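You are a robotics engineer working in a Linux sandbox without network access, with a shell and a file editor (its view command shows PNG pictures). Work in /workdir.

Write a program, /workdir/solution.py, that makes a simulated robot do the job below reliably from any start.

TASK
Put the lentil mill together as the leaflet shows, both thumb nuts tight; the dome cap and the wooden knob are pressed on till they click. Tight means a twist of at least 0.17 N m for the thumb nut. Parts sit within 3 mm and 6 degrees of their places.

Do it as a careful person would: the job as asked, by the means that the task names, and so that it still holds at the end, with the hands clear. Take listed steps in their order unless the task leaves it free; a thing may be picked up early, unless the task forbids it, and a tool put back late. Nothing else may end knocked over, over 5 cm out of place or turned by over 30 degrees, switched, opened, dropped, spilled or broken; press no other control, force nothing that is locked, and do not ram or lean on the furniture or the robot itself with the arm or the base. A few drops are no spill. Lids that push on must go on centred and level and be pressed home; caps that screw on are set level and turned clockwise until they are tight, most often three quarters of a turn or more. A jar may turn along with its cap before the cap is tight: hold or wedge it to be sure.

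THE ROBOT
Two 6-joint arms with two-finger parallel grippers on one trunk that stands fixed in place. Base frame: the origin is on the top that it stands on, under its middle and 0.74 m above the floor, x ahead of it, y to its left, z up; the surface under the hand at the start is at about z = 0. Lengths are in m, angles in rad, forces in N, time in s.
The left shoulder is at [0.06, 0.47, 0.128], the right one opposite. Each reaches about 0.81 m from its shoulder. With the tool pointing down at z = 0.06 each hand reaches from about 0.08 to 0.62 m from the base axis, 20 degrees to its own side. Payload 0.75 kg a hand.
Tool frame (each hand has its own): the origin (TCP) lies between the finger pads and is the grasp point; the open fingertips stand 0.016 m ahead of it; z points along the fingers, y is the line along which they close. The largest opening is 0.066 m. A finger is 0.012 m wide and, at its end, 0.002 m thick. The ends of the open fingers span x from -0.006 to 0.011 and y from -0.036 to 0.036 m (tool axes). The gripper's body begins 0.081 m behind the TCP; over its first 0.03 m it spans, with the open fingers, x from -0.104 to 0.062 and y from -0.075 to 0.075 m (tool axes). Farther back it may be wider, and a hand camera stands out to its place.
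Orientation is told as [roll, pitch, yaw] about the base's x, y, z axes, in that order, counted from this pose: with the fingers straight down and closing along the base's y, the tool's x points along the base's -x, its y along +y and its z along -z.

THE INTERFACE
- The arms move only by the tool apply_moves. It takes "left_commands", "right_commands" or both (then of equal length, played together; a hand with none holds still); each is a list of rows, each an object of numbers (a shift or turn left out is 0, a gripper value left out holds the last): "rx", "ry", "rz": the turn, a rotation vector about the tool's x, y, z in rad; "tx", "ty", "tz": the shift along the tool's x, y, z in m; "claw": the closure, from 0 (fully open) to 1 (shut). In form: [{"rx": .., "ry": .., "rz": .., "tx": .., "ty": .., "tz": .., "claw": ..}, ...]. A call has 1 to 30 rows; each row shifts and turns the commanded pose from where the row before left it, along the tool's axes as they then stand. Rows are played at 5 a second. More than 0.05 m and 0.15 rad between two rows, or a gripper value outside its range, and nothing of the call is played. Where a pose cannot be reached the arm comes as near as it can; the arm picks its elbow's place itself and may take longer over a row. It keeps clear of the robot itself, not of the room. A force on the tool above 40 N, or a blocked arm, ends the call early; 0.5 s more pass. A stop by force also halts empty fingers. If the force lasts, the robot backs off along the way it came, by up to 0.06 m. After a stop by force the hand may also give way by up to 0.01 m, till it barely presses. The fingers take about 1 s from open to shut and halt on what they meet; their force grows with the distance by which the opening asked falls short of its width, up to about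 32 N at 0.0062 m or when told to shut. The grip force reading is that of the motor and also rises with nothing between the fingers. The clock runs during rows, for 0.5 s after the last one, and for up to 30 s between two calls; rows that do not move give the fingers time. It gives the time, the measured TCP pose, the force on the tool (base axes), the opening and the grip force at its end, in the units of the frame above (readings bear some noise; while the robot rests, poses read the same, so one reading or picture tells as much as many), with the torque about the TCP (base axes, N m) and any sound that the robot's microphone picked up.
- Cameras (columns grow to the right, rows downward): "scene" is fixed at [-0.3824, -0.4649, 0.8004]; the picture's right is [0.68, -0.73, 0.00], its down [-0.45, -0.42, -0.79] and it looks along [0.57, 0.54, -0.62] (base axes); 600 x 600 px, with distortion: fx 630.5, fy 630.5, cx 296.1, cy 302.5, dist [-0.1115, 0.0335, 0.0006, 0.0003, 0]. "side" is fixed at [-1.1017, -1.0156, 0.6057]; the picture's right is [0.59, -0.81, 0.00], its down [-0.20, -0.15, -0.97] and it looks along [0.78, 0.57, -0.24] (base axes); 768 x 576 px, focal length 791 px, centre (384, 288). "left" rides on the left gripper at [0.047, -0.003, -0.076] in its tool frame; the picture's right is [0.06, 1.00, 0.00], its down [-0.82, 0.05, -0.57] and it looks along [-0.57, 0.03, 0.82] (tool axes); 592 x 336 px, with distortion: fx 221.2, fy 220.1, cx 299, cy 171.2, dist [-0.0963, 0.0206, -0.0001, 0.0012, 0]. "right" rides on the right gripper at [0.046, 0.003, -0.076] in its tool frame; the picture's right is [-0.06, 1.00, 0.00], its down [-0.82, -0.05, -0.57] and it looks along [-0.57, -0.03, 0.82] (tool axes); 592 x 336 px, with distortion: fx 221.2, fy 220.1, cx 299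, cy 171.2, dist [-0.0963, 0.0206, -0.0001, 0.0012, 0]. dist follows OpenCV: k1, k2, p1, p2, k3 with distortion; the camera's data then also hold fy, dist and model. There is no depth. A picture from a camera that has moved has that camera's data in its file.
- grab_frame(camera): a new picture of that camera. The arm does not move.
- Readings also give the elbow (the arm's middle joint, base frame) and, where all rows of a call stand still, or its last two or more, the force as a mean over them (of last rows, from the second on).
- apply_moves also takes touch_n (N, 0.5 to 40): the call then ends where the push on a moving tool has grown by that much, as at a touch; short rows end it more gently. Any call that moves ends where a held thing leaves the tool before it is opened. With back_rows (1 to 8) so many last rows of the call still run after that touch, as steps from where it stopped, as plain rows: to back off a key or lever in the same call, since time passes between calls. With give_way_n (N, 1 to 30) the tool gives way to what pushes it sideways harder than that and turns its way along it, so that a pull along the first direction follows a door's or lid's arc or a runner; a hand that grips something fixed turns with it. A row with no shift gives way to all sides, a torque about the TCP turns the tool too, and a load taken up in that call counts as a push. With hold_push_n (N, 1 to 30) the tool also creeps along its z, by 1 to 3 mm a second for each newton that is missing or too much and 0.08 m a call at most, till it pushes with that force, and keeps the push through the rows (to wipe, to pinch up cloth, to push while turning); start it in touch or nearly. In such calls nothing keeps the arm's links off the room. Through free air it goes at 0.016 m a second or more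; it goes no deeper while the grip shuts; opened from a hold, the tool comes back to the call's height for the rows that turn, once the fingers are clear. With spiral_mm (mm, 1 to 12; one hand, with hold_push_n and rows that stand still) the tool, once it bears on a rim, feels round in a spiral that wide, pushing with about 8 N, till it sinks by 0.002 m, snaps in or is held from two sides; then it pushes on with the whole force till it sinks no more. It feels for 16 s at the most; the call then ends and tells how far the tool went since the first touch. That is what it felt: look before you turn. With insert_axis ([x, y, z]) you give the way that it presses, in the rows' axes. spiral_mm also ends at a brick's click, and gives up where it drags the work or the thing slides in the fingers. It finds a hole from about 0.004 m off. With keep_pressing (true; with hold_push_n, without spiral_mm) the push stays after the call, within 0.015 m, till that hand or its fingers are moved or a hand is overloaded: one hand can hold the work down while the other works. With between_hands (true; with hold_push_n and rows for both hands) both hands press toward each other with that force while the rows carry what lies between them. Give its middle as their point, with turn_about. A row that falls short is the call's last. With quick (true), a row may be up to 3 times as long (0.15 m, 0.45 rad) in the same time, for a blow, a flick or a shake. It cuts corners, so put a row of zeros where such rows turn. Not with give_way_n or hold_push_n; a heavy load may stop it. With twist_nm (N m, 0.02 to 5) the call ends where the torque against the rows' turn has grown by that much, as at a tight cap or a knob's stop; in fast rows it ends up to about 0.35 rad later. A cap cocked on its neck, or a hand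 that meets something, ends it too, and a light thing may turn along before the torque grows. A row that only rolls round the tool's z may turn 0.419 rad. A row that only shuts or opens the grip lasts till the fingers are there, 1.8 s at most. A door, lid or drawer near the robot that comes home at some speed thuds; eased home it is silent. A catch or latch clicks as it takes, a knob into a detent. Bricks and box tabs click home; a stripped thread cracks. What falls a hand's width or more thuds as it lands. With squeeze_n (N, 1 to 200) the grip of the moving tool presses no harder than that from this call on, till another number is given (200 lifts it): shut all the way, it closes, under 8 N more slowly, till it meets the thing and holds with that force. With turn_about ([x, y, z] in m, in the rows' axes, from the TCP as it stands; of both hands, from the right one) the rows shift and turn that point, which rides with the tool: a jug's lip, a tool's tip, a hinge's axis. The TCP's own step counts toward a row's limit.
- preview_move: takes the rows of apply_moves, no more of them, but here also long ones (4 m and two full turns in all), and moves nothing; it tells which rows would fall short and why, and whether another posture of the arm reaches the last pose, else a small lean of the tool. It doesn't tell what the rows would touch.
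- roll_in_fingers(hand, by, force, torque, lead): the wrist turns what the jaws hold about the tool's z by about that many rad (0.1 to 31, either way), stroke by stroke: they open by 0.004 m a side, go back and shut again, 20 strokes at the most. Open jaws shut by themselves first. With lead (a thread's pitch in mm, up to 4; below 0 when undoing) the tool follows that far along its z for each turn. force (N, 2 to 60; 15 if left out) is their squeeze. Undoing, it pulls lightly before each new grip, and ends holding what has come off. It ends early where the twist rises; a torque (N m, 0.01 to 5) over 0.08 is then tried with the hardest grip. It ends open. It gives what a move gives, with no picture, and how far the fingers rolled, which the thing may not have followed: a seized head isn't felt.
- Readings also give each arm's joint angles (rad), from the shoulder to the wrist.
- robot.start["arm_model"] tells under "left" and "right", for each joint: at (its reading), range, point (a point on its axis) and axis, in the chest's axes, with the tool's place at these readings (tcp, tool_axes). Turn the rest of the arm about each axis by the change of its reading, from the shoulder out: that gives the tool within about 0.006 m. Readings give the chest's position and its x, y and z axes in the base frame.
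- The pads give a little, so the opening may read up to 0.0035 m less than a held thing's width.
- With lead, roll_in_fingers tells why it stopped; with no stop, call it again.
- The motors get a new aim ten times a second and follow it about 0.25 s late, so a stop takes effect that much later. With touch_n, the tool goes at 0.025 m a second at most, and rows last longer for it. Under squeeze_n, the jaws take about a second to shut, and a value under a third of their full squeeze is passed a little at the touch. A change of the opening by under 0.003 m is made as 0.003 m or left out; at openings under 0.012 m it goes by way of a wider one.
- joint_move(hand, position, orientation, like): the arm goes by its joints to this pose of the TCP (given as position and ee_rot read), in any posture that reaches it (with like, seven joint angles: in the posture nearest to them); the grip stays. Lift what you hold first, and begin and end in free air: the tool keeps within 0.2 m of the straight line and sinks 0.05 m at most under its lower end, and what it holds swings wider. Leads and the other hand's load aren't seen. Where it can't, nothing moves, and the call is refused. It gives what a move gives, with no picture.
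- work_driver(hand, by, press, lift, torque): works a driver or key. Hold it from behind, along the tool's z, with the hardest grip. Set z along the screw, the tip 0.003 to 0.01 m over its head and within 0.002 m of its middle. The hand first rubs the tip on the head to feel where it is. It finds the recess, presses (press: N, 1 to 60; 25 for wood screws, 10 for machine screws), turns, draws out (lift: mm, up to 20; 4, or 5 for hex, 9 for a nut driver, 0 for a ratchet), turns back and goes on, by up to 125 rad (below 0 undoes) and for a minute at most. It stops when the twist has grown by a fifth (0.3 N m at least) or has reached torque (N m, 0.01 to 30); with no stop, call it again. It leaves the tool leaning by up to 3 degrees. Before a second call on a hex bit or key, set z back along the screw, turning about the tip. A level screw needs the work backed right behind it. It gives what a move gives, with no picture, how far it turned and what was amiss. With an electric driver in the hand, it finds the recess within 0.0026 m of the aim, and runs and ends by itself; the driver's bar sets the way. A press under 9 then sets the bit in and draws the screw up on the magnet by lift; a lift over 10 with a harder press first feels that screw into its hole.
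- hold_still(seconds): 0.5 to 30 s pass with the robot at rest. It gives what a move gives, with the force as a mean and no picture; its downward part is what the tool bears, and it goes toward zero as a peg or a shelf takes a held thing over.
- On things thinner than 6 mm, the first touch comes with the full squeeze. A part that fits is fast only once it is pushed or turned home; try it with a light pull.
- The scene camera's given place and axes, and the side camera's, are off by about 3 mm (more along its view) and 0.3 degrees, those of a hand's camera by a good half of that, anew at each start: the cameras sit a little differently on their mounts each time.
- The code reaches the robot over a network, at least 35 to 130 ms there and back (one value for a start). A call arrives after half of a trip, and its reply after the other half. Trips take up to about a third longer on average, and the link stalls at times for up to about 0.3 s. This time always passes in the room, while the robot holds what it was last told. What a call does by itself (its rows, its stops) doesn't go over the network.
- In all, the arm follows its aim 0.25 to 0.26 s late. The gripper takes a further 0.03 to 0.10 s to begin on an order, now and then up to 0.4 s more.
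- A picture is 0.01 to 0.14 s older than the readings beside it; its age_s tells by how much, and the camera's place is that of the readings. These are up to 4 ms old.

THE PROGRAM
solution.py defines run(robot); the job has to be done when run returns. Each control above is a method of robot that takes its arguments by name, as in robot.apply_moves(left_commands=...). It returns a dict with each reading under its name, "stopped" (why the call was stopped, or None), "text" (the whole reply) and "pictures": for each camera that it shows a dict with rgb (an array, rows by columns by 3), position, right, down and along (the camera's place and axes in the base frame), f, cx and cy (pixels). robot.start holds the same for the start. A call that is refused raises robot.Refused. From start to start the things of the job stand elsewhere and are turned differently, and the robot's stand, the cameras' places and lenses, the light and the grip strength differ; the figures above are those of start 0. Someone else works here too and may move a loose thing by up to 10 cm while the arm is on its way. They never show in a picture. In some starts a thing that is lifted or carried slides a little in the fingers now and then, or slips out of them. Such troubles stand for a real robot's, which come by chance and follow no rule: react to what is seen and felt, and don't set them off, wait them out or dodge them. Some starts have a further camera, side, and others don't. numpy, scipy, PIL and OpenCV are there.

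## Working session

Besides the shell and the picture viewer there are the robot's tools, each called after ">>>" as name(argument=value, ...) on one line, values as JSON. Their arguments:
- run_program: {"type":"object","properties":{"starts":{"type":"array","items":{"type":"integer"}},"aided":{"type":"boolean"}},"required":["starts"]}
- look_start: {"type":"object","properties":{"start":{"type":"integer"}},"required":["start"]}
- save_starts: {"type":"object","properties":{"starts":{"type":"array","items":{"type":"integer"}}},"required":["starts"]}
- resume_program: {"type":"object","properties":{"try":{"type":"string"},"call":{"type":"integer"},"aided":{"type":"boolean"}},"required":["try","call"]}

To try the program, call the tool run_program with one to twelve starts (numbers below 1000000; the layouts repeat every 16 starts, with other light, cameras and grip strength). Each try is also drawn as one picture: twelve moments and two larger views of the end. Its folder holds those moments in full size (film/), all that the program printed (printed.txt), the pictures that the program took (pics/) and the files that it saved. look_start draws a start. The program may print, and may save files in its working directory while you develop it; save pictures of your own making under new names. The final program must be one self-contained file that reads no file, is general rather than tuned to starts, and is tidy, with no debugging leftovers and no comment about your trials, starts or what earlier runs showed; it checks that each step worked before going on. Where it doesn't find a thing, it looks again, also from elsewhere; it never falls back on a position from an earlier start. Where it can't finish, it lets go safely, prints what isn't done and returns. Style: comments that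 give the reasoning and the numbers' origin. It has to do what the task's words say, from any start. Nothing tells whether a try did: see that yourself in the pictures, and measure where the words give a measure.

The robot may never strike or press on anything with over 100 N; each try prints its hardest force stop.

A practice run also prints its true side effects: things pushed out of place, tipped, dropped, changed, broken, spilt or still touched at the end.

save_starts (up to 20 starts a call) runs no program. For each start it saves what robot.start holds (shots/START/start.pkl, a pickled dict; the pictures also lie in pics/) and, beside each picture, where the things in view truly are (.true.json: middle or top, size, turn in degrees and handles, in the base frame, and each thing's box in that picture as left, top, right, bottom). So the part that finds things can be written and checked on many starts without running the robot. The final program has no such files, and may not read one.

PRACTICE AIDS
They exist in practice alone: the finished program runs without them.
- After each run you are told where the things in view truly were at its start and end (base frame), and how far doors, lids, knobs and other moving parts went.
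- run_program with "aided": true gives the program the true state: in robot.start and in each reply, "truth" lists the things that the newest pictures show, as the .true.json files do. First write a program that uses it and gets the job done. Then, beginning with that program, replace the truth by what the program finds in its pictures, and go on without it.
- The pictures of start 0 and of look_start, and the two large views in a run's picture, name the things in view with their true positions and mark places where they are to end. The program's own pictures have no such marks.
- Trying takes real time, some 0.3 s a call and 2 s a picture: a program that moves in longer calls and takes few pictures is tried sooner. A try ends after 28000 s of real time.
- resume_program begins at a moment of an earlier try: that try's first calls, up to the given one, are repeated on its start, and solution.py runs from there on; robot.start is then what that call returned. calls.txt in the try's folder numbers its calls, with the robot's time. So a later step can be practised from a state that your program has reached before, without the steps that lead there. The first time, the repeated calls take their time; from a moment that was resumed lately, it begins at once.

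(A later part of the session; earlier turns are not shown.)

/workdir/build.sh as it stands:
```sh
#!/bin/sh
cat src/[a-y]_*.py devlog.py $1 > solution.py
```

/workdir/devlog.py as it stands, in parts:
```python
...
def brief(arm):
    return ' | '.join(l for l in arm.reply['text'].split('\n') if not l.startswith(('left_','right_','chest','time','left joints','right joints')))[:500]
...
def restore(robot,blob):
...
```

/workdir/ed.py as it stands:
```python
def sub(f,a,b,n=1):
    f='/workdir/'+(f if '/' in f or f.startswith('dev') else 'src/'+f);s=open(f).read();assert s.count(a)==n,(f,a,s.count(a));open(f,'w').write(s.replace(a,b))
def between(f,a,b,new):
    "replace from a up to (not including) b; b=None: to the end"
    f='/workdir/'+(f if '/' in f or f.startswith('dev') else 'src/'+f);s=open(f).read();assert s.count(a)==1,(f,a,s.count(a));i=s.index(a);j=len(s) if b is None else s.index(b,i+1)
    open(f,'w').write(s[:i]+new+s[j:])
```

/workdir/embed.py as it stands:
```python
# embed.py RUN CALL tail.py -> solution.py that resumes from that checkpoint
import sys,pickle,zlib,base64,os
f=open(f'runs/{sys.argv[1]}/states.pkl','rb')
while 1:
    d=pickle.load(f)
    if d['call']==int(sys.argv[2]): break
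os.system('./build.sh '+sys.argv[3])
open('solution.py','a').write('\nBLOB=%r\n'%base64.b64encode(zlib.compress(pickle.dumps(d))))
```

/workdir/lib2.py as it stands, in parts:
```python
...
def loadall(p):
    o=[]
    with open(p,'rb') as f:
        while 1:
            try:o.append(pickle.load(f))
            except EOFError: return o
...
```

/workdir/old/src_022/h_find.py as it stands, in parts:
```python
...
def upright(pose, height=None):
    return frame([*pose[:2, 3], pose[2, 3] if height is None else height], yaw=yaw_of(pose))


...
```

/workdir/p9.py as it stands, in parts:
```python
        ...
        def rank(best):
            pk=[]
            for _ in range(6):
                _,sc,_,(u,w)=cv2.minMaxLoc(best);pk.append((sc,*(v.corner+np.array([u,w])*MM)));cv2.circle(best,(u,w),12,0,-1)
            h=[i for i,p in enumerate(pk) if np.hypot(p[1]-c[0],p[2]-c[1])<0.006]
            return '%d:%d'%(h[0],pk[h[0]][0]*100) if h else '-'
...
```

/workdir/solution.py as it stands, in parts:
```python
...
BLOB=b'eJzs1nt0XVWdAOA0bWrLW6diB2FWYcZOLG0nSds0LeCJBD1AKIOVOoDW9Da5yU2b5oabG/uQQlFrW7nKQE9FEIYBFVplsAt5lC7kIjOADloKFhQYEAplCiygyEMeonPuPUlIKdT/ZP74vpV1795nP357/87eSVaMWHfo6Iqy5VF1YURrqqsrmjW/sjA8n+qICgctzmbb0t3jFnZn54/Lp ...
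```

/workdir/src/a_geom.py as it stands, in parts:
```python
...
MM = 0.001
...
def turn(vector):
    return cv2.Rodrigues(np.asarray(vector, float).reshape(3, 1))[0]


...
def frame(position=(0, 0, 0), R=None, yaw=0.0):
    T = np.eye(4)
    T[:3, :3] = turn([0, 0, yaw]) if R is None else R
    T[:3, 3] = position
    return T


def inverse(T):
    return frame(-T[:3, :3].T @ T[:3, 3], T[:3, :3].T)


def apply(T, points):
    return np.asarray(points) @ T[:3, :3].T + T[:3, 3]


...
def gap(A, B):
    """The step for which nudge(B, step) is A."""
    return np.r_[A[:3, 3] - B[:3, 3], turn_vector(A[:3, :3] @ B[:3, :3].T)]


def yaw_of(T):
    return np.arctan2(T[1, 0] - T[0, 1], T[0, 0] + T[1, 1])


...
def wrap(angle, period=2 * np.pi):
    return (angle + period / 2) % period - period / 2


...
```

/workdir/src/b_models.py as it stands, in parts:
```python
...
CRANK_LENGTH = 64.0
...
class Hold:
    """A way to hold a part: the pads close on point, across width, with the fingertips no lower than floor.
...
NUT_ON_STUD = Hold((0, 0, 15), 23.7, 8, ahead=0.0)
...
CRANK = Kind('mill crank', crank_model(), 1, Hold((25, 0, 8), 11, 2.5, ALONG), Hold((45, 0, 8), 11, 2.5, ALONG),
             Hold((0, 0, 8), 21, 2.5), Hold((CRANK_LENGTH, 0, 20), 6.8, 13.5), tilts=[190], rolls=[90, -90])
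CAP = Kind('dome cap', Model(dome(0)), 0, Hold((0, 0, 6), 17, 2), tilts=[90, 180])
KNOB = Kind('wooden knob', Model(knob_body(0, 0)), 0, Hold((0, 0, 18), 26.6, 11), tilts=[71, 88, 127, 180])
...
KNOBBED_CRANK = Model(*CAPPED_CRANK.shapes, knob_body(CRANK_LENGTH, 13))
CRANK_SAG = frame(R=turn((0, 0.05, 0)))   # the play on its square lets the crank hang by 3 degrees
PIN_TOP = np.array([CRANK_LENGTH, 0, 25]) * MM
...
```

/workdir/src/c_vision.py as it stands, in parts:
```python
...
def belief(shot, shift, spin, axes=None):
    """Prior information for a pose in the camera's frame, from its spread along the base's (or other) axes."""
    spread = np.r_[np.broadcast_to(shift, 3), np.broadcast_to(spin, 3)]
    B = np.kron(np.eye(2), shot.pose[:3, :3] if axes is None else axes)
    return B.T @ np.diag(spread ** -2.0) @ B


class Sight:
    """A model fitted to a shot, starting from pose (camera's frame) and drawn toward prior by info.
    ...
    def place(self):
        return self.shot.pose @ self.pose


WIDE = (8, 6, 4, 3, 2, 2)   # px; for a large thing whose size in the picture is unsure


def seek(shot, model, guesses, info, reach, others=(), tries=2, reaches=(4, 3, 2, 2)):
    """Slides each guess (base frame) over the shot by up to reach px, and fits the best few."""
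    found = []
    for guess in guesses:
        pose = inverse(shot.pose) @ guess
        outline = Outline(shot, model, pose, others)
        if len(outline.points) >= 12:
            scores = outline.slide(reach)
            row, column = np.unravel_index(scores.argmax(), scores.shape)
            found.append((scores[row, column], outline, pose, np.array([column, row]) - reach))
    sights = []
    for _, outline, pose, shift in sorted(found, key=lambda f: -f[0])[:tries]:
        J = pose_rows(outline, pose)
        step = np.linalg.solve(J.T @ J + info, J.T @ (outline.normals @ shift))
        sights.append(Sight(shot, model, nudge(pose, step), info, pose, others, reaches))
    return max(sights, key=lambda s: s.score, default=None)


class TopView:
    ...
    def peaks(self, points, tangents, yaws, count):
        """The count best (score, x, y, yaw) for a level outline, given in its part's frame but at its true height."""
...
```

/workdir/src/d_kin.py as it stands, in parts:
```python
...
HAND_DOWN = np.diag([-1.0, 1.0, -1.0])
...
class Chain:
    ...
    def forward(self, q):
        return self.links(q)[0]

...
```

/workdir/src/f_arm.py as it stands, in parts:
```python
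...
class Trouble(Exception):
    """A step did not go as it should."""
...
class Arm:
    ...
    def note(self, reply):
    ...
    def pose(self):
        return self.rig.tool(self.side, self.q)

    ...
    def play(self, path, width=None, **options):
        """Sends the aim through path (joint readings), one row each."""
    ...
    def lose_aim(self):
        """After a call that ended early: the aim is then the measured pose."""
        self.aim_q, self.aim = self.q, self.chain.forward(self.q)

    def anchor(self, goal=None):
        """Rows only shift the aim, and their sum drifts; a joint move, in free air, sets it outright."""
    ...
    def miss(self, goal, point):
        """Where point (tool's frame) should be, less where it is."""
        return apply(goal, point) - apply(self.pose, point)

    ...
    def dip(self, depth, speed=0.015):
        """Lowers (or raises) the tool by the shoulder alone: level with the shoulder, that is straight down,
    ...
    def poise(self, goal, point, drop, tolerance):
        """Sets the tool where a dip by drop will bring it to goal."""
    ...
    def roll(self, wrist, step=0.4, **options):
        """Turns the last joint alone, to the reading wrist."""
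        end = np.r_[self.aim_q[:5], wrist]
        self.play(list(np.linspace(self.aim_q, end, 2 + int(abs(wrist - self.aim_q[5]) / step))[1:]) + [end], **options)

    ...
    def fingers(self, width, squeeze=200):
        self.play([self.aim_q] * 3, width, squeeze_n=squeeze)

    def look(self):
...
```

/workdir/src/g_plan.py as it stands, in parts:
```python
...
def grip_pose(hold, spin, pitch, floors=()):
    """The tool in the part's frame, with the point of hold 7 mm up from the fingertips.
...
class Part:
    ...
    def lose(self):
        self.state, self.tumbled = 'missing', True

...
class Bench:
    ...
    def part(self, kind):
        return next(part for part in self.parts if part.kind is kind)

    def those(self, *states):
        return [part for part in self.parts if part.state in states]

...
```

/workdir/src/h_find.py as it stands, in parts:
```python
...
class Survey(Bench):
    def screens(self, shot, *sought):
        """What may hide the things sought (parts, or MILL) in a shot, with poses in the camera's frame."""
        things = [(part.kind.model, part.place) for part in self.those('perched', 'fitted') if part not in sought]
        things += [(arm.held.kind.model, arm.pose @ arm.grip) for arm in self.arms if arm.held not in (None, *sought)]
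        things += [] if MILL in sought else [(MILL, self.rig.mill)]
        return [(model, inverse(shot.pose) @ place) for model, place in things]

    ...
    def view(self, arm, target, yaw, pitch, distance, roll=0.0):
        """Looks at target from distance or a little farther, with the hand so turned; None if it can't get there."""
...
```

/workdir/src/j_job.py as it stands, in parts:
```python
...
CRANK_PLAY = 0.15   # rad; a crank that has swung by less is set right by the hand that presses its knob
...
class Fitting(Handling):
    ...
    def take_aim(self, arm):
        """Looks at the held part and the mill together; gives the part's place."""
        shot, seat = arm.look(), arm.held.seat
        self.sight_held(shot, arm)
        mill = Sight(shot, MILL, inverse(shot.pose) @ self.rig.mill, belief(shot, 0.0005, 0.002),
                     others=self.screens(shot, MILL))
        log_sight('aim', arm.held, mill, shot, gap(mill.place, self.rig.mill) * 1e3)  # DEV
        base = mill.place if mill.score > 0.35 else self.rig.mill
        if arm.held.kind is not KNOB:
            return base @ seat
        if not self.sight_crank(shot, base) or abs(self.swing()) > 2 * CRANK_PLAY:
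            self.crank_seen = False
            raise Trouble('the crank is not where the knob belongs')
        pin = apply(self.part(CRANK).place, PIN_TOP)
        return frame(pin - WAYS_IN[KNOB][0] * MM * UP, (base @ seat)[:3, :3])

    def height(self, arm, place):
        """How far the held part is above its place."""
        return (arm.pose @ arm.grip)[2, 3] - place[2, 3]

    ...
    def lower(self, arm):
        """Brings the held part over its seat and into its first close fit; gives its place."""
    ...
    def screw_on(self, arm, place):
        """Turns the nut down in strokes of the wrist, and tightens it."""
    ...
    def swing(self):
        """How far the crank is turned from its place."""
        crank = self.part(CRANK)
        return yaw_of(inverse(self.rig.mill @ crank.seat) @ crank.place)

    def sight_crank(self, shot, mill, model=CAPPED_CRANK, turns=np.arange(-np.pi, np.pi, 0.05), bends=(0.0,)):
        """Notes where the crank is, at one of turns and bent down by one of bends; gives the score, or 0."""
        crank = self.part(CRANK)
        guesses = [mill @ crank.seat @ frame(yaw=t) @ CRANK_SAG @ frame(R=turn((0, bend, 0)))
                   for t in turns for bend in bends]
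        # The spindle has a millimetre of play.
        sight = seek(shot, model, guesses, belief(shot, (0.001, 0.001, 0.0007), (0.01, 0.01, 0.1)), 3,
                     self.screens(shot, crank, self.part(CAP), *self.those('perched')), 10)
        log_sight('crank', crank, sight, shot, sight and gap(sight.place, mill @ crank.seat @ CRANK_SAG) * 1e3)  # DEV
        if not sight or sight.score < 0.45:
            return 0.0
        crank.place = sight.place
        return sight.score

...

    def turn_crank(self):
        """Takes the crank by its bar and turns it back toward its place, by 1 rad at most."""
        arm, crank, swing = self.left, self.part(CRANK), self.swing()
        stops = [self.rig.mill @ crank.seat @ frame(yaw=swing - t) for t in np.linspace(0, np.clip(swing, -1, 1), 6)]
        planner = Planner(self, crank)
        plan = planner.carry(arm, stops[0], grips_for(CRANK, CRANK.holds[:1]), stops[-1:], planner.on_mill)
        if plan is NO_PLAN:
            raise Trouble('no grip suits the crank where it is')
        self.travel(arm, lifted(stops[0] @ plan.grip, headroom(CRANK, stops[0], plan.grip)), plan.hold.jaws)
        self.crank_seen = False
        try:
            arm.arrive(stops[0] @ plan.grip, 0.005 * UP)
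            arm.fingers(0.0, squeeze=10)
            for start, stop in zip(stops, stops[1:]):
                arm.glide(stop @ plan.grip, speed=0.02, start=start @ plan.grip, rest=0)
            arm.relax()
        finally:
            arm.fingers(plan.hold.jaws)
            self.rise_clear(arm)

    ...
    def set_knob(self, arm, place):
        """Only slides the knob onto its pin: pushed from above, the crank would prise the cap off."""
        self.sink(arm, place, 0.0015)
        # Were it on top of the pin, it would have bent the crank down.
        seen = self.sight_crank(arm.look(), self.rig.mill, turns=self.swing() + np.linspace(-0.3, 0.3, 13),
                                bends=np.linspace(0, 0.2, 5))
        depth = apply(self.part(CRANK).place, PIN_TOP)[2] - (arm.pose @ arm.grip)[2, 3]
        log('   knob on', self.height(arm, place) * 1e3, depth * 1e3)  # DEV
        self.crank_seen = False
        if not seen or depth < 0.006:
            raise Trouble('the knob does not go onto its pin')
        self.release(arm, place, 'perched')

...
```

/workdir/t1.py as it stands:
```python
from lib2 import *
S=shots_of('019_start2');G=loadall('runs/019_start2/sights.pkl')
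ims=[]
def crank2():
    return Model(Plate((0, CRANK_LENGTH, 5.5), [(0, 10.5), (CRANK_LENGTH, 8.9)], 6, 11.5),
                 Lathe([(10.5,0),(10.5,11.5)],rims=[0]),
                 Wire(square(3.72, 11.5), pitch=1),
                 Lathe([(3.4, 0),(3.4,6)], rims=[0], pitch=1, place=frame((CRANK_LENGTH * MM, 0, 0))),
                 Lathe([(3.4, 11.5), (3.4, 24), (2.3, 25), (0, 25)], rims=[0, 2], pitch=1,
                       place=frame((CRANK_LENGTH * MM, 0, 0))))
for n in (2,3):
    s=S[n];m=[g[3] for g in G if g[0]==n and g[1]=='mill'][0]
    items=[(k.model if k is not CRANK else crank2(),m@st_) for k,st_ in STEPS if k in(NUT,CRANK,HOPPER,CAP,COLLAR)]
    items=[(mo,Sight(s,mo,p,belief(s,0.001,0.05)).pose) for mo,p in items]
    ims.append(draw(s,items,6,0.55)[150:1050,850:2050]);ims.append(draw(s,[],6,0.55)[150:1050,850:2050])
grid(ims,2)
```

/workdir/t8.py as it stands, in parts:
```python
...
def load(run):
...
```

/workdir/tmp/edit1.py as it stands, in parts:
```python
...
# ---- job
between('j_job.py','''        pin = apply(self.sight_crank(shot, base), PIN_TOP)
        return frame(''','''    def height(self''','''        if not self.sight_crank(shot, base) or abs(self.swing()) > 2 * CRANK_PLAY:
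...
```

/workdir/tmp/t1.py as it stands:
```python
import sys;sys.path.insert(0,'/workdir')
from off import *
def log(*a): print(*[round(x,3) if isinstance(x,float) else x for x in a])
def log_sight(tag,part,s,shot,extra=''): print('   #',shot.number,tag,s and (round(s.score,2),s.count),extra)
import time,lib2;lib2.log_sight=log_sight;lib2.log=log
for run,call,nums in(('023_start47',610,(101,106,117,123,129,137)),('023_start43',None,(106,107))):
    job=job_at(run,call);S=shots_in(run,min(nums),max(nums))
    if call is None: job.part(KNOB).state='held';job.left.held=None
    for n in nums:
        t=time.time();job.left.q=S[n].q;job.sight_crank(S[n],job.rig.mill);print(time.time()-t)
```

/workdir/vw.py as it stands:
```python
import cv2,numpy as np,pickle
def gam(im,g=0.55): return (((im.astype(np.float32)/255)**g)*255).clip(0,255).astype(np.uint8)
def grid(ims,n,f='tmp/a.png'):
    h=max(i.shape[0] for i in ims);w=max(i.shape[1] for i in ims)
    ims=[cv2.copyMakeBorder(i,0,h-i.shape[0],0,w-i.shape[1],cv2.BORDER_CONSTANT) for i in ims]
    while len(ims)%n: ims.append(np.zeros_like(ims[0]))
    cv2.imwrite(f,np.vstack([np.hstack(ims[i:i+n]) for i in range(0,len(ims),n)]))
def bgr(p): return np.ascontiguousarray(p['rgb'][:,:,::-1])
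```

```bash
cd /workdir && export PYTHONPATH=/workdir:$PYTHONPATH OPENBLAS_NUM_THREADS=1 && python3 - <<'EOF'
from ed import *
sub('c_vision.py','''def seek(shot, model, guesses, info, reach, others=(), tries=2, reaches=(4, 3, 2, 2)):
    """Slides each guess (base frame) over the shot by up to reach px, and fits the best few."""
''','''def seek(shot, model, guesses, info, reach, others=(), tries=2, reaches=(4, 3, 2, 2), rank=lambda sight: sight.score):
    """Slides each guess (base frame) over the shot by up to reach px, fits the best few, and gives the best by rank."""
''')
sub('c_vision.py','return max(sights, key=lambda s: s.score, default=None)','return max(sights, key=rank, default=None)')
sub('c_vision.py','''        return self.shot.pose @ self.pose

''','''        return self.shot.pose @ self.pose

    def evidence(self):
        """The edges borne out beyond chance: this ranks poses that show more or less of the model."""
        return (self.score - 0.3) * self.count

''')
between('j_job.py','''        """Notes where the crank is, at one''','''    def turn_crank''','''        """Fits the crank at one of turns, bent down by one of bends; None if it isn't made out."""
        crank = self.part(CRANK)
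        guesses = [mill @ crank.seat @ frame(yaw=t) @ CRANK_SAG @ frame(R=turn((0, bend, 0)))
                   for t in turns for bend in bends]
        # The spindle has a millimetre of play.
        sight = seek(shot, model, guesses, belief(shot, (0.001, 0.001, 0.0007), (0.01, 0.01, 0.1)), 3,
                     self.screens(shot, crank, self.part(CAP), *self.those('perched')), 10, rank=Sight.evidence)
        log_sight('crank', crank, sight, shot, sight and gap(sight.place, mill @ crank.seat @ CRANK_SAG) * 1e3)  # DEV
        return sight if sight and sight.score > 0.45 else None

    def survey_crank(self):
        """Looks down on the crank, from one side after another, and sees whether the knob is still on it."""
        crank, knob = self.part(CRANK), self.part(KNOB)
        for yaw in (0.0, -1.5, -0.7, 0.7):
            shot = self.view(self.left, (self.rig.mill @ crank.seat)[:3, 3], yaw, 0.0, 0.16)
            bare = shot and self.sight_crank(shot, self.rig.mill)
            knobbed = shot and knob.state == 'perched' and self.sight_crank(shot, self.rig.mill, KNOBBED_CRANK)
            if bare or knobbed:
                sight = max(filter(None, (bare, knobbed)), key=Sight.evidence)
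                crank.place, self.crank_seen = sight.place, True
                if sight is knobbed:
                    knob.place = upright(crank.place @ frame(np.array([CRANK_LENGTH, 0, 13]) * MM))
                elif knob.state == 'perched':
                    knob.lose()
                return
        raise Trouble('the crank is not made out')

''')
between('j_job.py','''        if not self.sight_crank(shot, base) or''','''        return frame(pin''','''        sight = self.sight_crank(shot, base)
        self.part(CRANK).place = sight.place if sight else self.part(CRANK).place
        if not sight or abs(self.swing()) > 2 * CRANK_PLAY:
            self.crank_seen = False
            raise Trouble('the crank is not where the knob belongs')
        pin = apply(sight.place, PIN_TOP)
''')
between('j_job.py','''        seen = self.sight_crank(arm.look()''','''            raise Trouble('the knob does not go onto''','''        sight = self.sight_crank(arm.look(), self.rig.mill, turns=self.swing() + np.linspace(-0.3, 0.3, 13),
                                 bends=np.linspace(0, 0.2, 5))
        self.crank_seen = False
        log('   knob on', self.height(arm, place) * 1e3, sight and (apply(sight.place, PIN_TOP)[2] - (arm.pose @ arm.grip)[2, 3]) * 1e3)  # DEV
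        if not sight or (arm.pose @ arm.grip)[2, 3] > apply(sight.place, PIN_TOP)[2] - 0.006:
''')
EOF
sed -i 's/job.left.q=S\[n\].q;job.sight_crank(S\[n\],job.rig.mill);print(time.time()-t)/job.left.q=S[n].q;job.sight_crank(S[n],job.rig.mill)/' tmp/t1.py; python3 tmp/t1.py; grep -n "evidence" src/h_find.py; sed -n 258,292p src/h_find.py
```

```text
   # 101 crank (0.67, 243) [  1.267  -0.26    0.361  -1.543   2.65  456.767]
   # 106 crank (0.65, 235) [  1.167  -0.608   0.354  -3.302   0.764 456.753]
   # 117 crank (0.6, 180) [  0.933  -0.26    0.502  -3.545  -3.491 457.799]
   # 123 crank (0.61, 218) [  1.227  -0.235   0.595  -2.367   1.267 449.259]
   # 129 crank (0.59, 275) [  1.433  -0.145  -0.138  -8.011   4.96  455.099]
   # 137 crank (0.62, 207) [  1.019  -1.026   0.308  -0.843   7.488 543.831]
   # 106 crank (0.63, 217) [ 1.235 -0.429  0.247  0.212  3.863 36.155]
   # 107 crank (0.51, 212) [ 1.066 -0.444  0.497 -0.811  5.167 36.202]
280:    def evidence(self):
290:                                 and other.evidence > self.evidence for other in leads)


class Lead:
    """A place where a part of some kind may lie. Each shot that shows it votes: a weight, a score, a count of edges."""

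    def __init__(self, kind, place, sign=None, spot=None, peak=0.0):
        self.kind, self.place, self.sign, self.spot, self.peak = kind, place, sign, spot, peak
        self.votes = {}

    @property
    def middle(self):
        return apply(self.place, self.kind.cloud.mean(0))

    @property
    def weight(self):
        return sum(weight for weight, _, _ in self.votes.values())

    @property
    def score(self):
        return sum(weight * score for weight, score, _ in self.votes.values()) / (self.weight + 1e-9)

    @property
    def evidence(self):
        """A wrong rest may score as well as the right one, but it accounts for fewer edges."""
        return sum(weight * (score - 0.25) * count for weight, score, count in self.votes.values())

    def looks(self, targets):
        """How many of the close looks were at this place."""
        return sum(np.linalg.norm(target - self.middle) < 0.025 for target in targets)

    def outdone(self, leads):
        return self.sign and any(other.kind is self.kind and np.linalg.norm(other.middle - self.middle) < 0.015
                                 and other.evidence > self.evidence for other in leads)
```

```bash
cd /workdir && grep -B4 -H "DROPPED" runs/02[0-3]_start*/dev.txt | grep -E "DROPPED|TROUBLE" | sed -e 's/the commanded pose is now the measured one//' -e 's/runs.//; s/.dev.txt//' | cut -c1-220; grep -H "left the tool" runs/0{1,2}*_start*/dev.txt | grep -v "rolled\|tighten\|!!" | cut -d: -f1 | sort | uniq -c
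```

```text
021_start24-TROUBLE stopped in row 6 (left hand): the held thing left the tool;  ['advance:2268', 'lower:1855', 'travel:1258', 'swing:976', 'play:943']
021_start24:   DROPPED thumb nut [411.4 158.4 136.1]
023_start47-TROUBLE stopped in row 6 (right hand): the held thing left the tool;  ['advance:2524', 'fetch:2445', 'shift:2402', 'set_down:2030', 'travel:1372', 'swing:1061', 'play:1028']
023_start47:   DROPPED mill crank [ 407.8 -196.   202.3]
023_start54-TROUBLE stopped in row 5 (right hand): the held thing left the tool;  ['advance:2524', 'fetch:2445', 'shift:2401', 'take:2015', 'glide:1081', 'play:1028']
023_start54:   DROPPED cone burr [ 293.6 -204.9   32.2]
023_start54-TROUBLE stopped in row 5 (left hand): the held thing left the tool;  ['advance:2524', 'fetch:2449', 'take:2015', 'glide:1081', 'play:1028']
023_start54:   DROPPED thumb nut [205.1   9.8  27.9]
      1 runs/015_start2/dev.txt
      1 runs/015_start5/dev.txt
      1 runs/016_start2/dev.txt
      1 runs/016_start5/dev.txt
      1 runs/016_start8/dev.txt
      1 runs/020_start19/dev.txt
      1 runs/020_start23/dev.txt
      1 runs/021_start24/dev.txt
      1 runs/023_start47/dev.txt
      1 runs/023_start53/dev.txt
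      2 runs/023_start54/dev.txt
```

```bash
cd /workdir && export PYTHONPATH=/workdir:$PYTHONPATH OPENBLAS_NUM_THREADS=1 && grep -B6 -A12 "left the tool" runs/023_start53/dev.txt | cut -c1-170 | head -40; cat > tmp/t3.py <<'EOF'
from lib2 import *
import re
for run in ('020_start19','020_start23','021_start24','023_start47','023_start53','023_start54'):
    M=loadall(f'runs/{run}/moves.pkl')
    # find carries: consecutive moves with held name
    out=[];start=None
    for i,m in enumerate(M):
        side,path,q,force,opening,held,t=m
        if held and opening<0.003 and (i==0 or not(M[i-1][5] and M[i-1][4]<0.003)):
            j=i
            while M[j-1][5]==held: j-=1
            p0=ch[side].forward(M[j-1][2])[:3,3];p=ch[side].forward(q)[:3,3]
            print(run,held,side,'t',round(t,1),'since grip',round(t-M[j-1][6],1),'from',np.round(p0*1e3),'at',np.round(p*1e3))
EOF
python3 tmp/t3.py
```

```text
   fed [-35.5  -0.2   1.3] [0.  0.  1.2] [-4.3  7.9  2.7]
   fed [-24.2  -0.1   1.6] [0.  0.1 1.2] [-3.7  7.   1.8]
   fed [-14.   -1.1   1.9] [0.  0.2 0.9] [-4.9  6.   2.1]
   fed [-9.4 -1.9  1.2] [0.  0.8 0.5] [-14.4  14.7   7.6]
   fed [-9.9 -1.8  1.1] [0.  1.9 1.2] [-13.3  13.1   5.7]
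   fed [-3.9  0.4  2.1] [0.  3.  2.3] [-9.9  9.3  2.6]
   !! stopped in row 5 (left hand): the held thing left the tool; the commanded pose is now the measured one
TROUBLE stopped in row 5 (left hand): the held thing left the tool; the commanded pose is now the measured one ['advance:2526', 'push_drawer:2195', 'feed:2236', 'slide:22
ROUND flour drawer perched 5 280.8
   #35 loose 0.44 87 [292.7  69.5   7.8] 0  T[326, 69, 27] -90 0
   arrive [1.5 0.5 0.1] [ 2.2 -4.  -3.2]
   opening 15.0 16.8 23.2
   #36 held 0.31 43 [292.4  70.3   8.1] 0 [ 0.3 -0.1 -0.  -0.1 -0.  -0.2] T[326, 70, 27] -90 0
   fed [-0.3 -0.7  0.1] [0.  0.  1.2] [-8.9 10.5  1.8]
   #37 held 0.31 43 [292.1  70.1   8.2] 0 [-0.1 -0.  -0.  -0.  -0.3  6. ] T[326, 69, 27] -90 0
   home -0.204
   CHECK spindle loose 160
STEP spindle loose 1 295.2
  plan spindle 2.177 [array([-37.2, -63. ]), array([-37.2, -89.7])]
   #38 loose 0.7 201 [ 406.3 -113.5   16.6] 117  T[404, -115, 59] -63 0
--
   regrip 0.1 [-0.4  1.4 -3.5] [12.9  7.3  5.6]
   !! stopped in row 17 (left hand): the torque grew by the amount asked; the commanded pose is now the measured one
   rolled 5.987 -0.1 [-2.9  5.7 -3.3] 22.6 stopped in row 17 (left hand): the torque grew by the amount asked; the commanded pose is now the measured one
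   settle 0 [ 0.1 -1.   0.9]
   regrip 0.08 [-0.8  0.2 -1.5] [ 2.4  5.7 -0.5]
   tighten 0.1 0.00 0.12 0.00 0.02 0.04 0.06 0.06 0.14 0.13 0.17 0.20 0.24 0.22 0.17 0.21 -0.04 0.10 0.02 0.05 
   !! stopped in row 12 (left hand): the held thing left the tool; the commanded pose is now the measured one
   rolled 6.201 -0.06 [0.  0.4 1.2] 0.0 stopped in row 12 (left hand): the held thing left the tool; the commanded pose is now the measured one
   settle 0 [-0.2 -1.9  1.1]
   settle 1 [0.9 0.7 1.2]
   regrip 0.09 [1.  0.3 1.1] [-2.4  0.6 -1.8]
   tighten 0.1 0.00 0.13 0.05 0.08 0.01 -0.02 0.01 0.09 0.13 0.12 0.20 0.21 0.21 0.18 0.20 -0.03 0.10 0.03 0.06 
   !! stopped in row 4 (left hand): the torque grew by the amount asked; the commanded pose is now the measured one
   rolled 6.241 0.02 [-6.  13.  -6.5] 18.9 stopped in row 4 (left hand): the torque grew by the amount asked; the commanded pose is now the measured one
   settle 0 [ 0.6 -1.2  0.9]
   settle 1 [-1.2  0.8  1.2]
   settle 2 [ 0.4 -0.3  4. ]
   settle 3 [ 0.2 -0.3 -0.6]
   regrip 0.11 [ 0.4 -0.3 -1.9] [ 3.3 -0.5 -1.1]
020_start19 mill crank left t 1108.4 since grip 2.5 from [282. 432.  17.] at [283. 433.  48.]
020_start23 cone burr left t 331.1 since grip 2.6 from [442.  91.  17.] at [441.  93.  45.]
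021_start24 thumb nut left t 629.7 since grip 196.0 from [370. 368.  25.] at [343. 219. 119.]
021_start24 thumb nut left t 653.1 since grip 5.1 from [479. 252.  27.] at [414. 145. 163.]
021_start24 thumb nut left t 697.4 since grip 28.9 from [454. 141.  22.] at [342.  92. 121.]
021_start24 thumb nut left t 705.1 since grip 36.6 from [454. 141.  22.] at [342.  92. 122.]
021_start24 thumb nut left t 739.4 since grip 70.9 from [454. 141.  22.] at [342.  93. 121.]
021_start24 thumb nut left t 751.8 since grip 83.3 from [454. 141.  22.] at [343.  91. 122.]
021_start24 thumb nut left t 785.2 since grip 116.7 from [454. 141.  22.] at [341.  91. 121.]
021_start24 thumb nut left t 815.9 since grip 147.4 from [454. 141.  22.] at [341.  91. 121.]
023_start47 mill crank right t 862.8 since grip 5.3 from [ 382. -218.   16.] at [ 388. -212.  213.]
023_start53 flour drawer left t 275.6 since grip 18.7 from [226.  64.  33.] at [265.  62.  39.]
023_start53 thumb nut left t 942.4 since grip 214.1 from [288. 219.  22.] at [328.  -2. 112.]
023_start54 cone burr right t 345.3 since grip 2.3 from [ 291. -209.   20.] at [ 290. -210.   50.]
023_start54 thumb nut left t 557.0 since grip 2.2 from [203.  12.  22.] at [202.  12.  49.]
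023_start54 thumb nut left t 993.6 since grip 203.0 from [180.  43.  23.] at [339. -11. 118.]
023_start54 thumb nut left t 1019.7 since grip 229.1 from [180.  43.  23.] at [339. -11. 118.]
```

```bash
cd /workdir && for d in runs/023_start*; do echo $d $(grep -m8 opening $d/dev.txt | awk '{printf "%s ",$4}'); grep "tighten" $d/dev.txt | cut -c12-130; done; awk '/STEP thumb nut/{n++} n==2' runs/023_start53/dev.txt | awk '/STEP spacer/{exit} 1' | grep -E "rolled|regrip|TROUBLE|ROUND" | cut -c1-100 | tail -22
```

```text
runs/023_start43 29.2 28.7 28.8 28.8 28.8 28.6 29.1 28.5
0.09 0.00 -0.04 0.00 0.07 0.07 0.11 0.14 0.16 0.20 0.20 0.19 0.20 0.20 0.13 0.07 -0.01 0.04 0.07 0.14 
0.09 0.00 0.23 0.24 0.17 0.11 0.15 0.08 0.02 0.01 -0.11 -0.01 0.06 0.15 0.18 0.31 0.27 
0.07 0.00 0.04 0.00 0.05 0.04 0.06 0.04 0.03 0.05 0.02 0.04 0.04 0.04 0.03 0.06 0.07 0.01 0.01 0.06 
0.08 0.00 0.17 0.20 0.01 0.10 0.05 0.06 0.15 0.18 0.20 0.20 0.15 0.07 -0.16 -0.13 -0.14 -0.05 0.01 0.01 
0.08 0.00 0.27 0.25 0.21 0.25 0.23 0.06 0.00 0.05 0.09 0.14 0.19 0.23 0.19 -0.06 stopped in row 2 (left hand): the held
0.08 0.00 0.29 0.24 0.21 0.20 0.03 0.18 0.06 0.11 0.13 0.14 0.17 0.22 0.01 0.15 -0.18 -0.15 -0.13 -0.07 
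0.08 0.00 0.26 0.31 
runs/023_start44 33.2 32.9 32.6 32.9 33.2 32.9 33.2 32.5
0.095 0.00 0.11 0.05 0.05 0.02 -0.12 0.08 0.15 0.24 0.14 0.17 0.30 0.27 0.26 0.35 
0.11 0.00 0.14 0.12 0.15 0.15 0.16 0.13 -0.07 0.03 0.03 0.07 0.09 0.14 0.13 0.20 0.20 0.18 0.28 0.24 
runs/023_start45 32.5 33.3 32.3 33.2 33.0 32.8 32.8 33.0
0.11 0.00 0.14 0.19 0.24 0.33 
0.12 0.00 0.02 0.01 -0.02 0.00 0.01 0.03 0.01 0.01 -0.01 -0.01 0.02 0.02 0.01 0.01 0.02 0.00 0.00 -0.01 
0.11 0.00 0.07 -0.02 0.09 0.18 0.21 0.26 0.29 0.32 
runs/023_start46 29.7 30.2 29.8 30.2 29.7 29.9 30.6 29.5
0.12 0.00 0.03 0.02 0.07 -0.06 0.03 0.03 0.05 0.04 0.02 0.01 0.03 0.05 0.05 0.04 0.04 0.07 0.03 0.02 
0.115 0.00 0.35 0.32 
0.12 0.00 0.10 0.10 0.24 0.28 0.28 0.26 0.26 0.34 
runs/023_start47 30.3 29.8 30.3 29.6 29.3 29.7 29.9 29.3
0.075 0.00 0.13 0.18 0.27 0.32 
0.1 0.00 0.03 0.06 0.04 -0.01 0.06 0.02 0.04 0.01 0.05 0.02 0.02 0.00 -0.02 0.04 -0.01 0.02 -0.02 0.02 
0.095 0.00 0.19 0.12 0.11 0.10 0.08 0.07 -0.01 -0.01 0.12 0.20 0.21 0.30 0.31 
runs/023_start48 27.6 28.0 28.1 28.0 28.1 27.6 27.9 27.8
0.1 0.00 0.00 0.04 0.15 0.13 0.16 0.12 0.21 0.23 0.29 0.26 0.09 0.08 0.06 0.12 0.08 0.16 0.15 0.19 
0.08 0.00 0.05 0.02 0.05 0.07 0.07 0.06 0.03 0.05 0.05 0.02 0.06 0.06 0.01 0.06 0.04 0.06 0.03 0.06 
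0.09 0.00 0.08 0.00 0.00 0.06 0.12 0.16 0.22 0.19 0.23 0.25 0.28 0.25 0.24 0.20 0.14 0.15 0.05 0.08 
runs/023_start50 26.4 27.0 27.1 26.7 26.8 27.1 26.9 27.1
0.09 0.00 0.00 0.04 0.10 0.14 0.16 0.18 0.17 0.22 0.20 0.23 0.26 0.20 0.03 0.01 0.01 0.09 0.07 0.09 
0.13 0.00 -0.05 0.00 0.00 -0.01 -0.02 0.00 0.00 0.02 0.03 0.01 -0.01 0.00 0.02 -0.02 -0.02 0.00 -0.04 -0.03 
0.115 0.00 0.22 0.16 0.12 0.05 -0.09 -0.03 0.01 0.09 0.17 0.17 0.16 0.26 0.23 0.26 0.23 -0.00 0.10 0.01 
runs/023_start51 26.5 26.2 26.3 25.8 26.1 25.7 26.6 26.1
0.105 0.00 -0.02 -0.02 0.07 0.07 0.07 0.07 0.13 0.19 0.19 0.26 0.27 0.24 0.28 0.26 0.17 0.05 0.00 0.07 
0.095 0.00 0.19 0.24 0.34 
runs/023_start52 26.2 25.9 25.5 26.3 25.7 25.3 25.9 25.9
0.075 0.00 0.00 0.04 0.08 0.10 0.21 0.24 0.22 0.26 0.28 0.18 0.22 0.23 0.24 0.21 0.16 0.10 0.03 0.05 
0.08 0.00 0.20 0.16 0.06 0.04 0.05 0.06 0.15 0.14 0.21 0.18 0.21 0.10 0.15 -0.12 -0.10 -0.09 -0.02 0.08 
0.08 0.00 0.24 0.27 0.29 0.23 0.22 0.21 0.09 -0.01 0.07 0.08 0.11 0.21 0.25 0.24 0.13 -0.06 stopped in row 2 (left hand
0.08 0.00 0.21 0.22 0.24 0.26 0.25 0.20 0.22 0.01 0.03 0.04 0.08 0.16 0.17 0.19 0.09 0.08 0.22 -0.17 
runs/023_start53 22.7 23.3 23.2 23.7 24.0 23.4 23.2 22.9
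0.085 0.00 0.07 0.02 0.03 0.07 0.07 0.12 0.17 0.21 0.20 0.28 0.26 0.25 0.24 0.20 0.20 0.06 0.09 0.05 
0.07 0.00 0.04 0.06 0.05 0.04 0.06 0.03 0.03 0.07 0.05 0.07 0.07 0.05 0.04 0.05 0.05 0.06 0.06 0.01 
0.1 0.00 0.12 0.00 0.02 0.04 0.06 0.06 0.14 0.13 0.17 0.20 0.24 0.22 0.17 0.21 -0.04 0.10 0.02 0.05 
0.1 0.00 0.13 0.05 0.08 0.01 -0.02 0.01 0.09 0.13 0.12 0.20 0.21 0.21 0.18 0.20 -0.03 0.10 0.03 0.06 
0.1 0.00 0.25 0.20 0.20 0.11 0.12 0.10 0.07 0.04 0.03 0.02 0.02 0.10 0.15 0.15 0.22 0.25 0.23 0.20 
runs/023_start54 28.3 28.3 29.2 29.3 28.9 28.6 28.9 28.9
0.09 0.00 0.12 0.17 0.20 0.20 0.28 0.24 0.30 0.23 0.22 0.24 -0.02 0.10 0.03 0.08 0.10 0.14 0.18 0.22 
0.07 0.00 0.06 0.05 0.05 0.05 0.01 0.04 0.01 0.03 0.05 0.06 0.02 0.07 0.03 0.00 0.04 0.05 0.00 0.06 
0.07 0.00 0.17 0.19 0.22 0.24 0.23 0.26 0.14 0.00 0.00 0.14 0.13 0.20 0.17 -0.09 -0.10 stopped in row 1 (left hand): th
0.07 0.00 0.15 0.20 0.16 0.19 0.24 0.18 0.10 -0.05 0.05 0.07 0.13 0.21 0.12 -0.07 stopped in row 2 (left hand): the hel
0.07 0.00 0.03 0.17 0.13 0.20 0.29 0.32 
runs/023_start55 31.2 30.7 30.5 31.7 31.3 30.9 30.9 31.1
0.08 0.00 0.02 0.09 0.10 0.18 0.22 0.26 0.31 
0.11 0.00 0.09 -0.04 0.08 0.08 0.16 0.21 0.27 0.26 0.27 0.34 
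ROUND thumb nut held 2 730.4
   rolled 0.0 -0.01 [-2.4  4.6 -2.5] 22.1 the left tool went since the first touch: [-0.0028, 0.0006
   regrip 0.07 [-0.7  0.4 -1.2] [ 2.9  4.8 -1.5]
   rolled 0.822 0.09 [ 5.9 -9.9  9. ] 22.1 
   regrip 0.14 [-0.2  0.3  1.2] [-0.8  2.5 -2.1]
   rolled 1.76 0.1 [-2.9  4.7 -0.5] 22.1 
   regrip 0.13 [-0.7  0.9 -4.3] [12.1  8.3 -0.5]
   rolled 2.697 0.12 [ 0.5 -2.6  3. ] 22.3 
   regrip 0.11 [ 0.9 -0.7 -0.1] [-1.5 -4.1 -7. ]
   rolled 3.635 0.11 [ 2.2 -4.3  5.3] 22.8 
   regrip 0.05 [-0.9  0.4 -3.4] [ 8.4  3.7 -2.2]
   rolled 4.571 0.09 [-0.9  1.   3.2] 22.1 
   regrip 0.1 [-0.6 -0.1  0.9] [-1.5  5.3  1.4]
   rolled 5.508 0.1 [ 3.1 -7.6  5. ] 22.8 
   regrip 0.1 [-0.4  1.4 -3.5] [12.9  7.3  5.6]
   rolled 5.987 -0.1 [-2.9  5.7 -3.3] 22.6 stopped in row 17 (left hand): the torque grew by the amo
   regrip 0.08 [-0.8  0.2 -1.5] [ 2.4  5.7 -0.5]
   rolled 6.201 -0.06 [0.  0.4 1.2] 0.0 stopped in row 12 (left hand): the held thing left the tool;
   regrip 0.09 [1.  0.3 1.1] [-2.4  0.6 -1.8]
   rolled 6.241 0.02 [-6.  13.  -6.5] 18.9 stopped in row 4 (left hand): the torque grew by the amou
   regrip 0.11 [ 0.4 -0.3 -1.9] [ 3.3 -0.5 -1.1]
```

```bash
cd /workdir && export PYTHONPATH=/workdir:$PYTHONPATH OPENBLAS_NUM_THREADS=1 && ls runs/023_start47; cat > tmp/t4.py <<'EOF'
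from lib2 import *
import re
for d in sorted(glob.glob(sys.argv[1])):
    last={}
    with open(d+'/shots.pkl','rb') as f:
        while 1:
            try: s=pickle.load(f)
            except EOFError: break
            for t in s['truth'] or []:
                if t['name']=='thumb nut' and abs(t['centre'][2]-0.098)<0.002: last[t['centre'][1]>0.1+0.0 if 0 else round(t['centre'][1],2)]=(t['yaw'],t['centre'][2])
    txt=open(d+'/dev.txt').read();peaks=[];F=np.median([float(x) for x in re.findall(r'opening \S+ \S+ (\S+)',txt)])
    for blk in txt.split('STEP thumb nut')[1:]:
        peaks.append([round(float(np.convolve([float(x) for x in re.findall(r'-?\d\.\d+',l.split('stopped')[0])[1:]],(.5,.5)).max()),2) for l in blk.split('STEP')[0].split('\n') if 'tighten' in l])
    print(d[5:],F,[last[k] for k in sorted(last,reverse=True)],peaks)
EOF
python3 tmp/t4.py 'runs/023_start*'
```

```text
calls.txt
dev.txt
film
film.png
moves.pkl
pics
printed.txt
rig.pkl
shots.pkl
sights.pkl
solution.py
states.pkl
023_start43 28.8 [(73.0, 0.098), (-123.0, 0.098)] [[0.2, 0.29], [0.07, 0.2, 0.26, 0.27, 0.29]]
023_start44 32.95 [(-1.0, 0.098), (-125.0, 0.098)] [[0.3], [0.26]]
023_start45 33.0 [(-120.0, 0.098), (-174.0, 0.098)] [[0.29], [0.02, 0.3]]
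023_start46 30.05 [(-7.0, 0.098), (-65.0, 0.098)] [[0.06, 0.33], [0.3]]
023_start47 29.9 [(-115.0, 0.098), (-110.0, 0.098)] [[0.3], [0.05, 0.3]]
023_start48 27.9 [(131.0, 0.098), (78.0, 0.098)] [[0.28], [0.07, 0.27]]
023_start50 26.95 [(121.0, 0.098), (178.0, 0.098)] [[0.24], [0.03, 0.24]]
023_start51 26.05 [(-175.0, 0.098), (18.0, 0.098)] [[0.27], [0.29]]
023_start52 26.0 [(-64.0, 0.098), (87.0, 0.098)] [[0.27], [0.2, 0.28, 0.26]]
023_start53 23.2 [(82.0, 0.098), (61.0, 0.098)] [[0.27], [0.07, 0.23, 0.21, 0.24]]
023_start54 28.9 [(22.0, 0.098), (-57.0, 0.098)] [[0.27], [0.06, 0.24, 0.21, 0.3]]
023_start55 30.9 [(122.0, 0.098), (-109.0, 0.098)] [[0.29], [0.31]]
```

```bash
cd /workdir && export PYTHONPATH=/workdir:$PYTHONPATH OPENBLAS_NUM_THREADS=1 && cat > nuts.py <<'EOF'
from lib2 import *
import re
for d in sorted(glob.glob(sys.argv[1])):
    last={};first={};aims=[x[0] for x in loadall(d+'/sights.pkl') if x[1]=='aim' and x[2]=='thumb nut']
    with open(d+'/shots.pkl','rb') as f:
        while 1:
            try: s=pickle.load(f)
            except EOFError: break
            for t in s['truth'] or []:
                if t['name']=='thumb nut' and abs(t['centre'][2]-0.098)<0.002: last[round(t['centre'][1]/0.01)]=t['yaw']
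                if t['name']=='thumb nut' and s['number'] in aims and t['centre'][2]>0.105: first[round(t['centre'][1]/0.01)]=t['yaw']
    txt=open(d+'/dev.txt').read();peaks=[];turns=[];F=np.median([float(x) for x in re.findall(r'opening \S+ \S+ (\S+)',txt)])
    for blk in txt.split('STEP thumb nut')[1:]:
        peaks.append([round(float(np.convolve([float(x) for x in re.findall(r'-?\d\.\d+',l.split('stopped')[0])[1:]],(.5,.5)).max()),2) for l in blk.split('STEP')[0].split('\n') if 'tighten' in l])
    print(d[5:],F,[(float((first[min(first,key=lambda j:abs(j-k))]-last[k]+180)%360-180),p) for k,p in zip(sorted(last,reverse=True),peaks)])
EOF
python3 nuts.py 'runs/023_start*'
```

```text
023_start43 28.8 [(29.0, [0.2, 0.29]), (36.0, [0.07, 0.2, 0.26, 0.27, 0.29])]
023_start44 32.95 [(22.0, [0.3]), (22.0, [0.26])]
023_start45 33.0 [(25.0, [0.29]), (28.0, [0.02, 0.3])]
023_start46 30.05 [(26.0, [0.06, 0.33]), (27.0, [0.3])]
023_start47 29.9 [(24.0, [0.3]), (25.0, [0.05, 0.3])]
023_start48 27.9 [(22.0, [0.28]), (24.0, [0.07, 0.27])]
023_start50 26.95 [(16.0, [0.24]), (7.0, [0.03, 0.24])]
023_start51 26.05 [(22.0, [0.27]), (21.0, [0.29])]
023_start52 26.0 [(22.0, [0.27]), (28.0, [0.2, 0.28, 0.26])]
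023_start53 23.2 [(20.0, [0.27]), (42.0, [0.07, 0.23, 0.21, 0.24])]
023_start54 28.9 [(24.0, [0.27]), (23.0, [0.06, 0.24, 0.21, 0.3])]
023_start55 30.9 [(24.0, [0.29]), (25.0, [0.31])]
```

```bash
cd /workdir && export PYTHONPATH=/workdir:$PYTHONPATH OPENBLAS_NUM_THREADS=1 && awk '/STEP thumb nut/{n++} n==2' runs/023_start50/dev.txt | awk '/STEP spacer/{exit} 1' | grep -vE "settle|!!" | cut -c1-130 | tail -28; grep "CHECK thumb" runs/023_start53/dev.txt; awk '/STEP thumb nut/{n++} n==1' runs/023_start53/dev.txt | grep -E "held|rolled" | cut -c1-110
```

```text
ROUND thumb nut held 2 680.2
   #66 held 0.84 90 [343.4   1.  115.6] -74 [ 0.  -0.  -0.1 -0.  -1.7  0.1] T[348, 2, 122] -175 0
   #66 aim 0.55 59 [-0.6 -0.2  0.1  0.1 -0.5 -0.6] 
   #67 held 0.82 90 [341.9  -2.1 104.9] -75 [ 0.1 -0.  -0.1 -0.1 -1.3  0.1] T[346, -1, 111] -175 0
   #67 aim 0.48 60 [-0.5 -0.2  0.3 -0.  -0.3 -0.3] 
   over [ 0.2  0.1 13.  -1.1 -3.4 -0.8]
   dipped [ 0.1 -0.1 12.2 -0.6 -1.5 -0.8] [ 1.1 -4.5 10.5] 
   felt  since the first touch: [-0.0016, -0.0006, -0.0057] | stopped in row 5 (left hand): it sank and bears again, or is held fr
   wiggle 0 [ -1.2  -1.3   6.7 -24.7 -16.2  -3.1] [-3.2  6.5 -3.4]
   rolled 0.0 0.01 [-3.2  6.5 -3.4] 22.1 the left tool went since the first touch: [-0.0016, -0.0006, -0.0057] | stopped in row 5 
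   regrip 0.13 [ 0.   0.5 -0.1] [ 5.6  4.6 -3.5]
   tighten 0.13 0.00 -0.05 0.00 0.00 -0.01 -0.02 0.00 0.00 0.02 0.03 0.01 -0.01 0.00 0.02 -0.02 -0.02 0.00 -0.04 -0.03 
   rolled 0.822 0.13 [ 0.7 -1.8  3.5] 21.9 
   regrip 0.13 [ 1.2 -0.9  2.4] [-3.6 -2.7 -3. ]
   rolled 1.76 0.15 [-2.3  2.4  1.4] 22.7 
   regrip 0.1 [ 0.1 -1.3 -0.9] [-4.9  1.1  0.1]
   rolled 2.696 0.14 [-10.3  14.2   0.4] 22.7 
   regrip 0.11 [-0.4 -1.1 -0. ] [-8.1  1.  -4.9]
   rolled 3.634 0.15 [  7.1 -10.5   8.3] 21.9 
   regrip 0.1 [-0.6  0.7  0.5] [0.5 3.9 1.9]
   rolled 4.57 0.13 [-4.1  4.9 -0.3] 21.9 
   regrip 0.11 [ 0.7 -2.6 -1. ] [-3.4 -2.9  4.2]
   rolled 5.504 0.14 [ 2.9 -5.2  6.9] 22.7 
   regrip 0.12 [-0.6  0.6 -1.6] [ 9.7  5.  -0.2]
   rolled 5.989 -0.08 [-3.5  5.5 -3.3] 22.4 stopped in row 16 (left hand): the torque grew by the amount asked; the commanded pose
   regrip 0.14 [-0.9  0.5  0.2] [ 6.8  1.  -4. ]
   tighten 0.115 0.00 0.22 0.16 0.12 0.05 -0.09 -0.03 0.01 0.09 0.17 0.17 0.16 0.26 0.23 0.26 0.23 -0.00 0.10 0.01 
   CHECK spacer collar loose 497
   CHECK thumb nut loose 260
   CHECK thumb nut loose 276
   CHECK thumb nut held 288
   CHECK thumb nut loose 386
   CHECK thumb nut held 393
   #60 held 0.75 95 [194.8 -14.1   1.3] 0 [ 0.  -1.6 -0.1 -1.3 -0.9 -2.1] T[195, -14, 8] -152 1
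   #61 held 0.62 98 [219.   40.5  32.4] 150 [-0.  -0.1  0.2  0.2  0.5  0. ] T[218, 40, 39] -2 1
   #64 held 0.88 88 [217.9  35.3   0.8] 150 [-0.1 -0.1  0.2 -0.2 -0.6  1.7] T[218, 36, 8] -2 0
   CHECK thumb nut held 288
ROUND thumb nut held 3 536.0
   #65 held 0.83 88 [344.3 140.3 110.9] -105 [-0.1  0.   0.2  0.2  0.   0. ] T[346, 139, 117] 103 1
   #66 held 0.74 89 [344.  142.3 102.7] -105 [ 0.1 -0.   0.6  0.2  5.1 -0.6] T[346, 141, 109] 102 2
   rolled 0.44 0.11 [-2.   1.6  2.7] 22.1 
   rolled 1.379 0.13 [-4.8  3.8  0.3] 22.1 
   rolled 2.315 0.1 [-5.1  4.5  0.5] 22.9 
   rolled 3.253 0.09 [-2.8  1.1  2.8] 22.1 
   rolled 4.191 0.07 [-1.3  1.1  0. ] 22.1 
   rolled 5.128 0.09 [-0.1 -1.5  2.8] 22.3 
   rolled 6.065 0.15 [-2.   2.   0.2] 22.8 
   rolled 6.106 -0.21 [ 1.1 -2.2  0.9] 22.1 stopped in row 3 (left hand): the torque grew by the amount asked;
```

```bash
cd /workdir && export PYTHONPATH=/workdir:$PYTHONPATH OPENBLAS_NUM_THREADS=1 && cat > tail2.py <<'EOF'
class Done(Exception): pass
def run(robot):
    job,kw=restore(robot,BLOB);arm=job.left;cw=arm.chain.senses[5]
    def yaw():
        t=[t for t in arm.look().truth if t['name']=='thumb nut'];t=min(t,key=lambda t:np.linalg.norm(np.array(t['centre'])-arm.pose[:3,3]));return t['yaw']
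    y0=yaw();place=job.lower(arm);y0=yaw();log('y0',y0)
    ang=lambda: round((y0-yaw()+180)%360-180)
    def grip(floor,ahead,wrist):
        arm.fingers(NUT_ON_STUD.width+0.006);arm.dip(-(0.011+(8-floor)*MM),0.03);arm.anchor()
        arm.roll((wrist-0.5)*cw);arm.roll(wrist*cw,0.1);fr=arm.twist
        hold=Hold((0,0,floor+7),23.7,floor,ahead=ahead)
        tool=frame(place[:3,3])@grip_pose(hold,yaw_of(arm.pose@frame(R=HAND_DOWN)),0.0)
        arm.poise(tool,(0,0,0.012),0.011+(8-floor)*MM,0.8*MM);arm.dip(arm.pose[2,3]-tool[2,3],0.03)
        arm.fingers(0.0);log('  grip',floor,ahead,'fric',fr,'miss',arm.miss(tool,(0,0,0.012))*1e3,arm.opening*1e3,arm.reply['left_finger_force'],'heading',np.degrees(yaw_of(arm.pose@frame(R=HAND_DOWN))),'ang',ang());return fr
    def steps(fr,n,d):
        out=[]
        for i in range(n):
            arm.roll(arm.aim_q[5]+d*cw,twist_nm=1.0)
            off=(inverse(arm.pose)@place)[:2,3]*1e3
            out.append('%.2f/%d/%.1f/%.0f'%(arm.twist-fr,ang(),arm.opening*1e3,off[0]))
            if arm.reply['stopped']: out.append('STOP');break
        log('  ',' '.join(out))
    def loosen(wrist):
        for _ in range(3):
            if ang()<-3: break
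            grip(4,2.0,wrist);steps(0,4,-0.15)
    def tighten(arm_,friction):
        # wrist reading at which the fingers close along the mill's x
        w=wrap(arm.q[5]*cw+(yaw_of(arm.pose@frame(R=HAND_DOWN))-np.pi/2),np.pi)-0.25;log('w',w,'ang',ang())
        for floor,ahead,n,d in((8,0,14,0.05),(3,2.5,14,0.05),(5,2.5,14,0.05),(3,2.5,4,0.2)):
            loosen(w);log('TRY',floor,ahead,n,d);fr=grip(floor,ahead,w);steps(fr,n,d)
        loosen(w);log('TRY builtin');grip(3,0.0,w)
        r=robot.roll_in_fingers(hand='left',by=1.5*cw*0+1.5,force=30,torque=0.3,lead=1.0);arm.note(r);arm.lose_aim();log(brief(arm),ang())
        raise Done
    job.tighten=tighten
    job.release=lambda *a:None
    try: job.screw_on(arm,place)
    except Done: pass
EOF
python3 embed.py 023_start53 288 tail2.py
```

```text
(no output)
```

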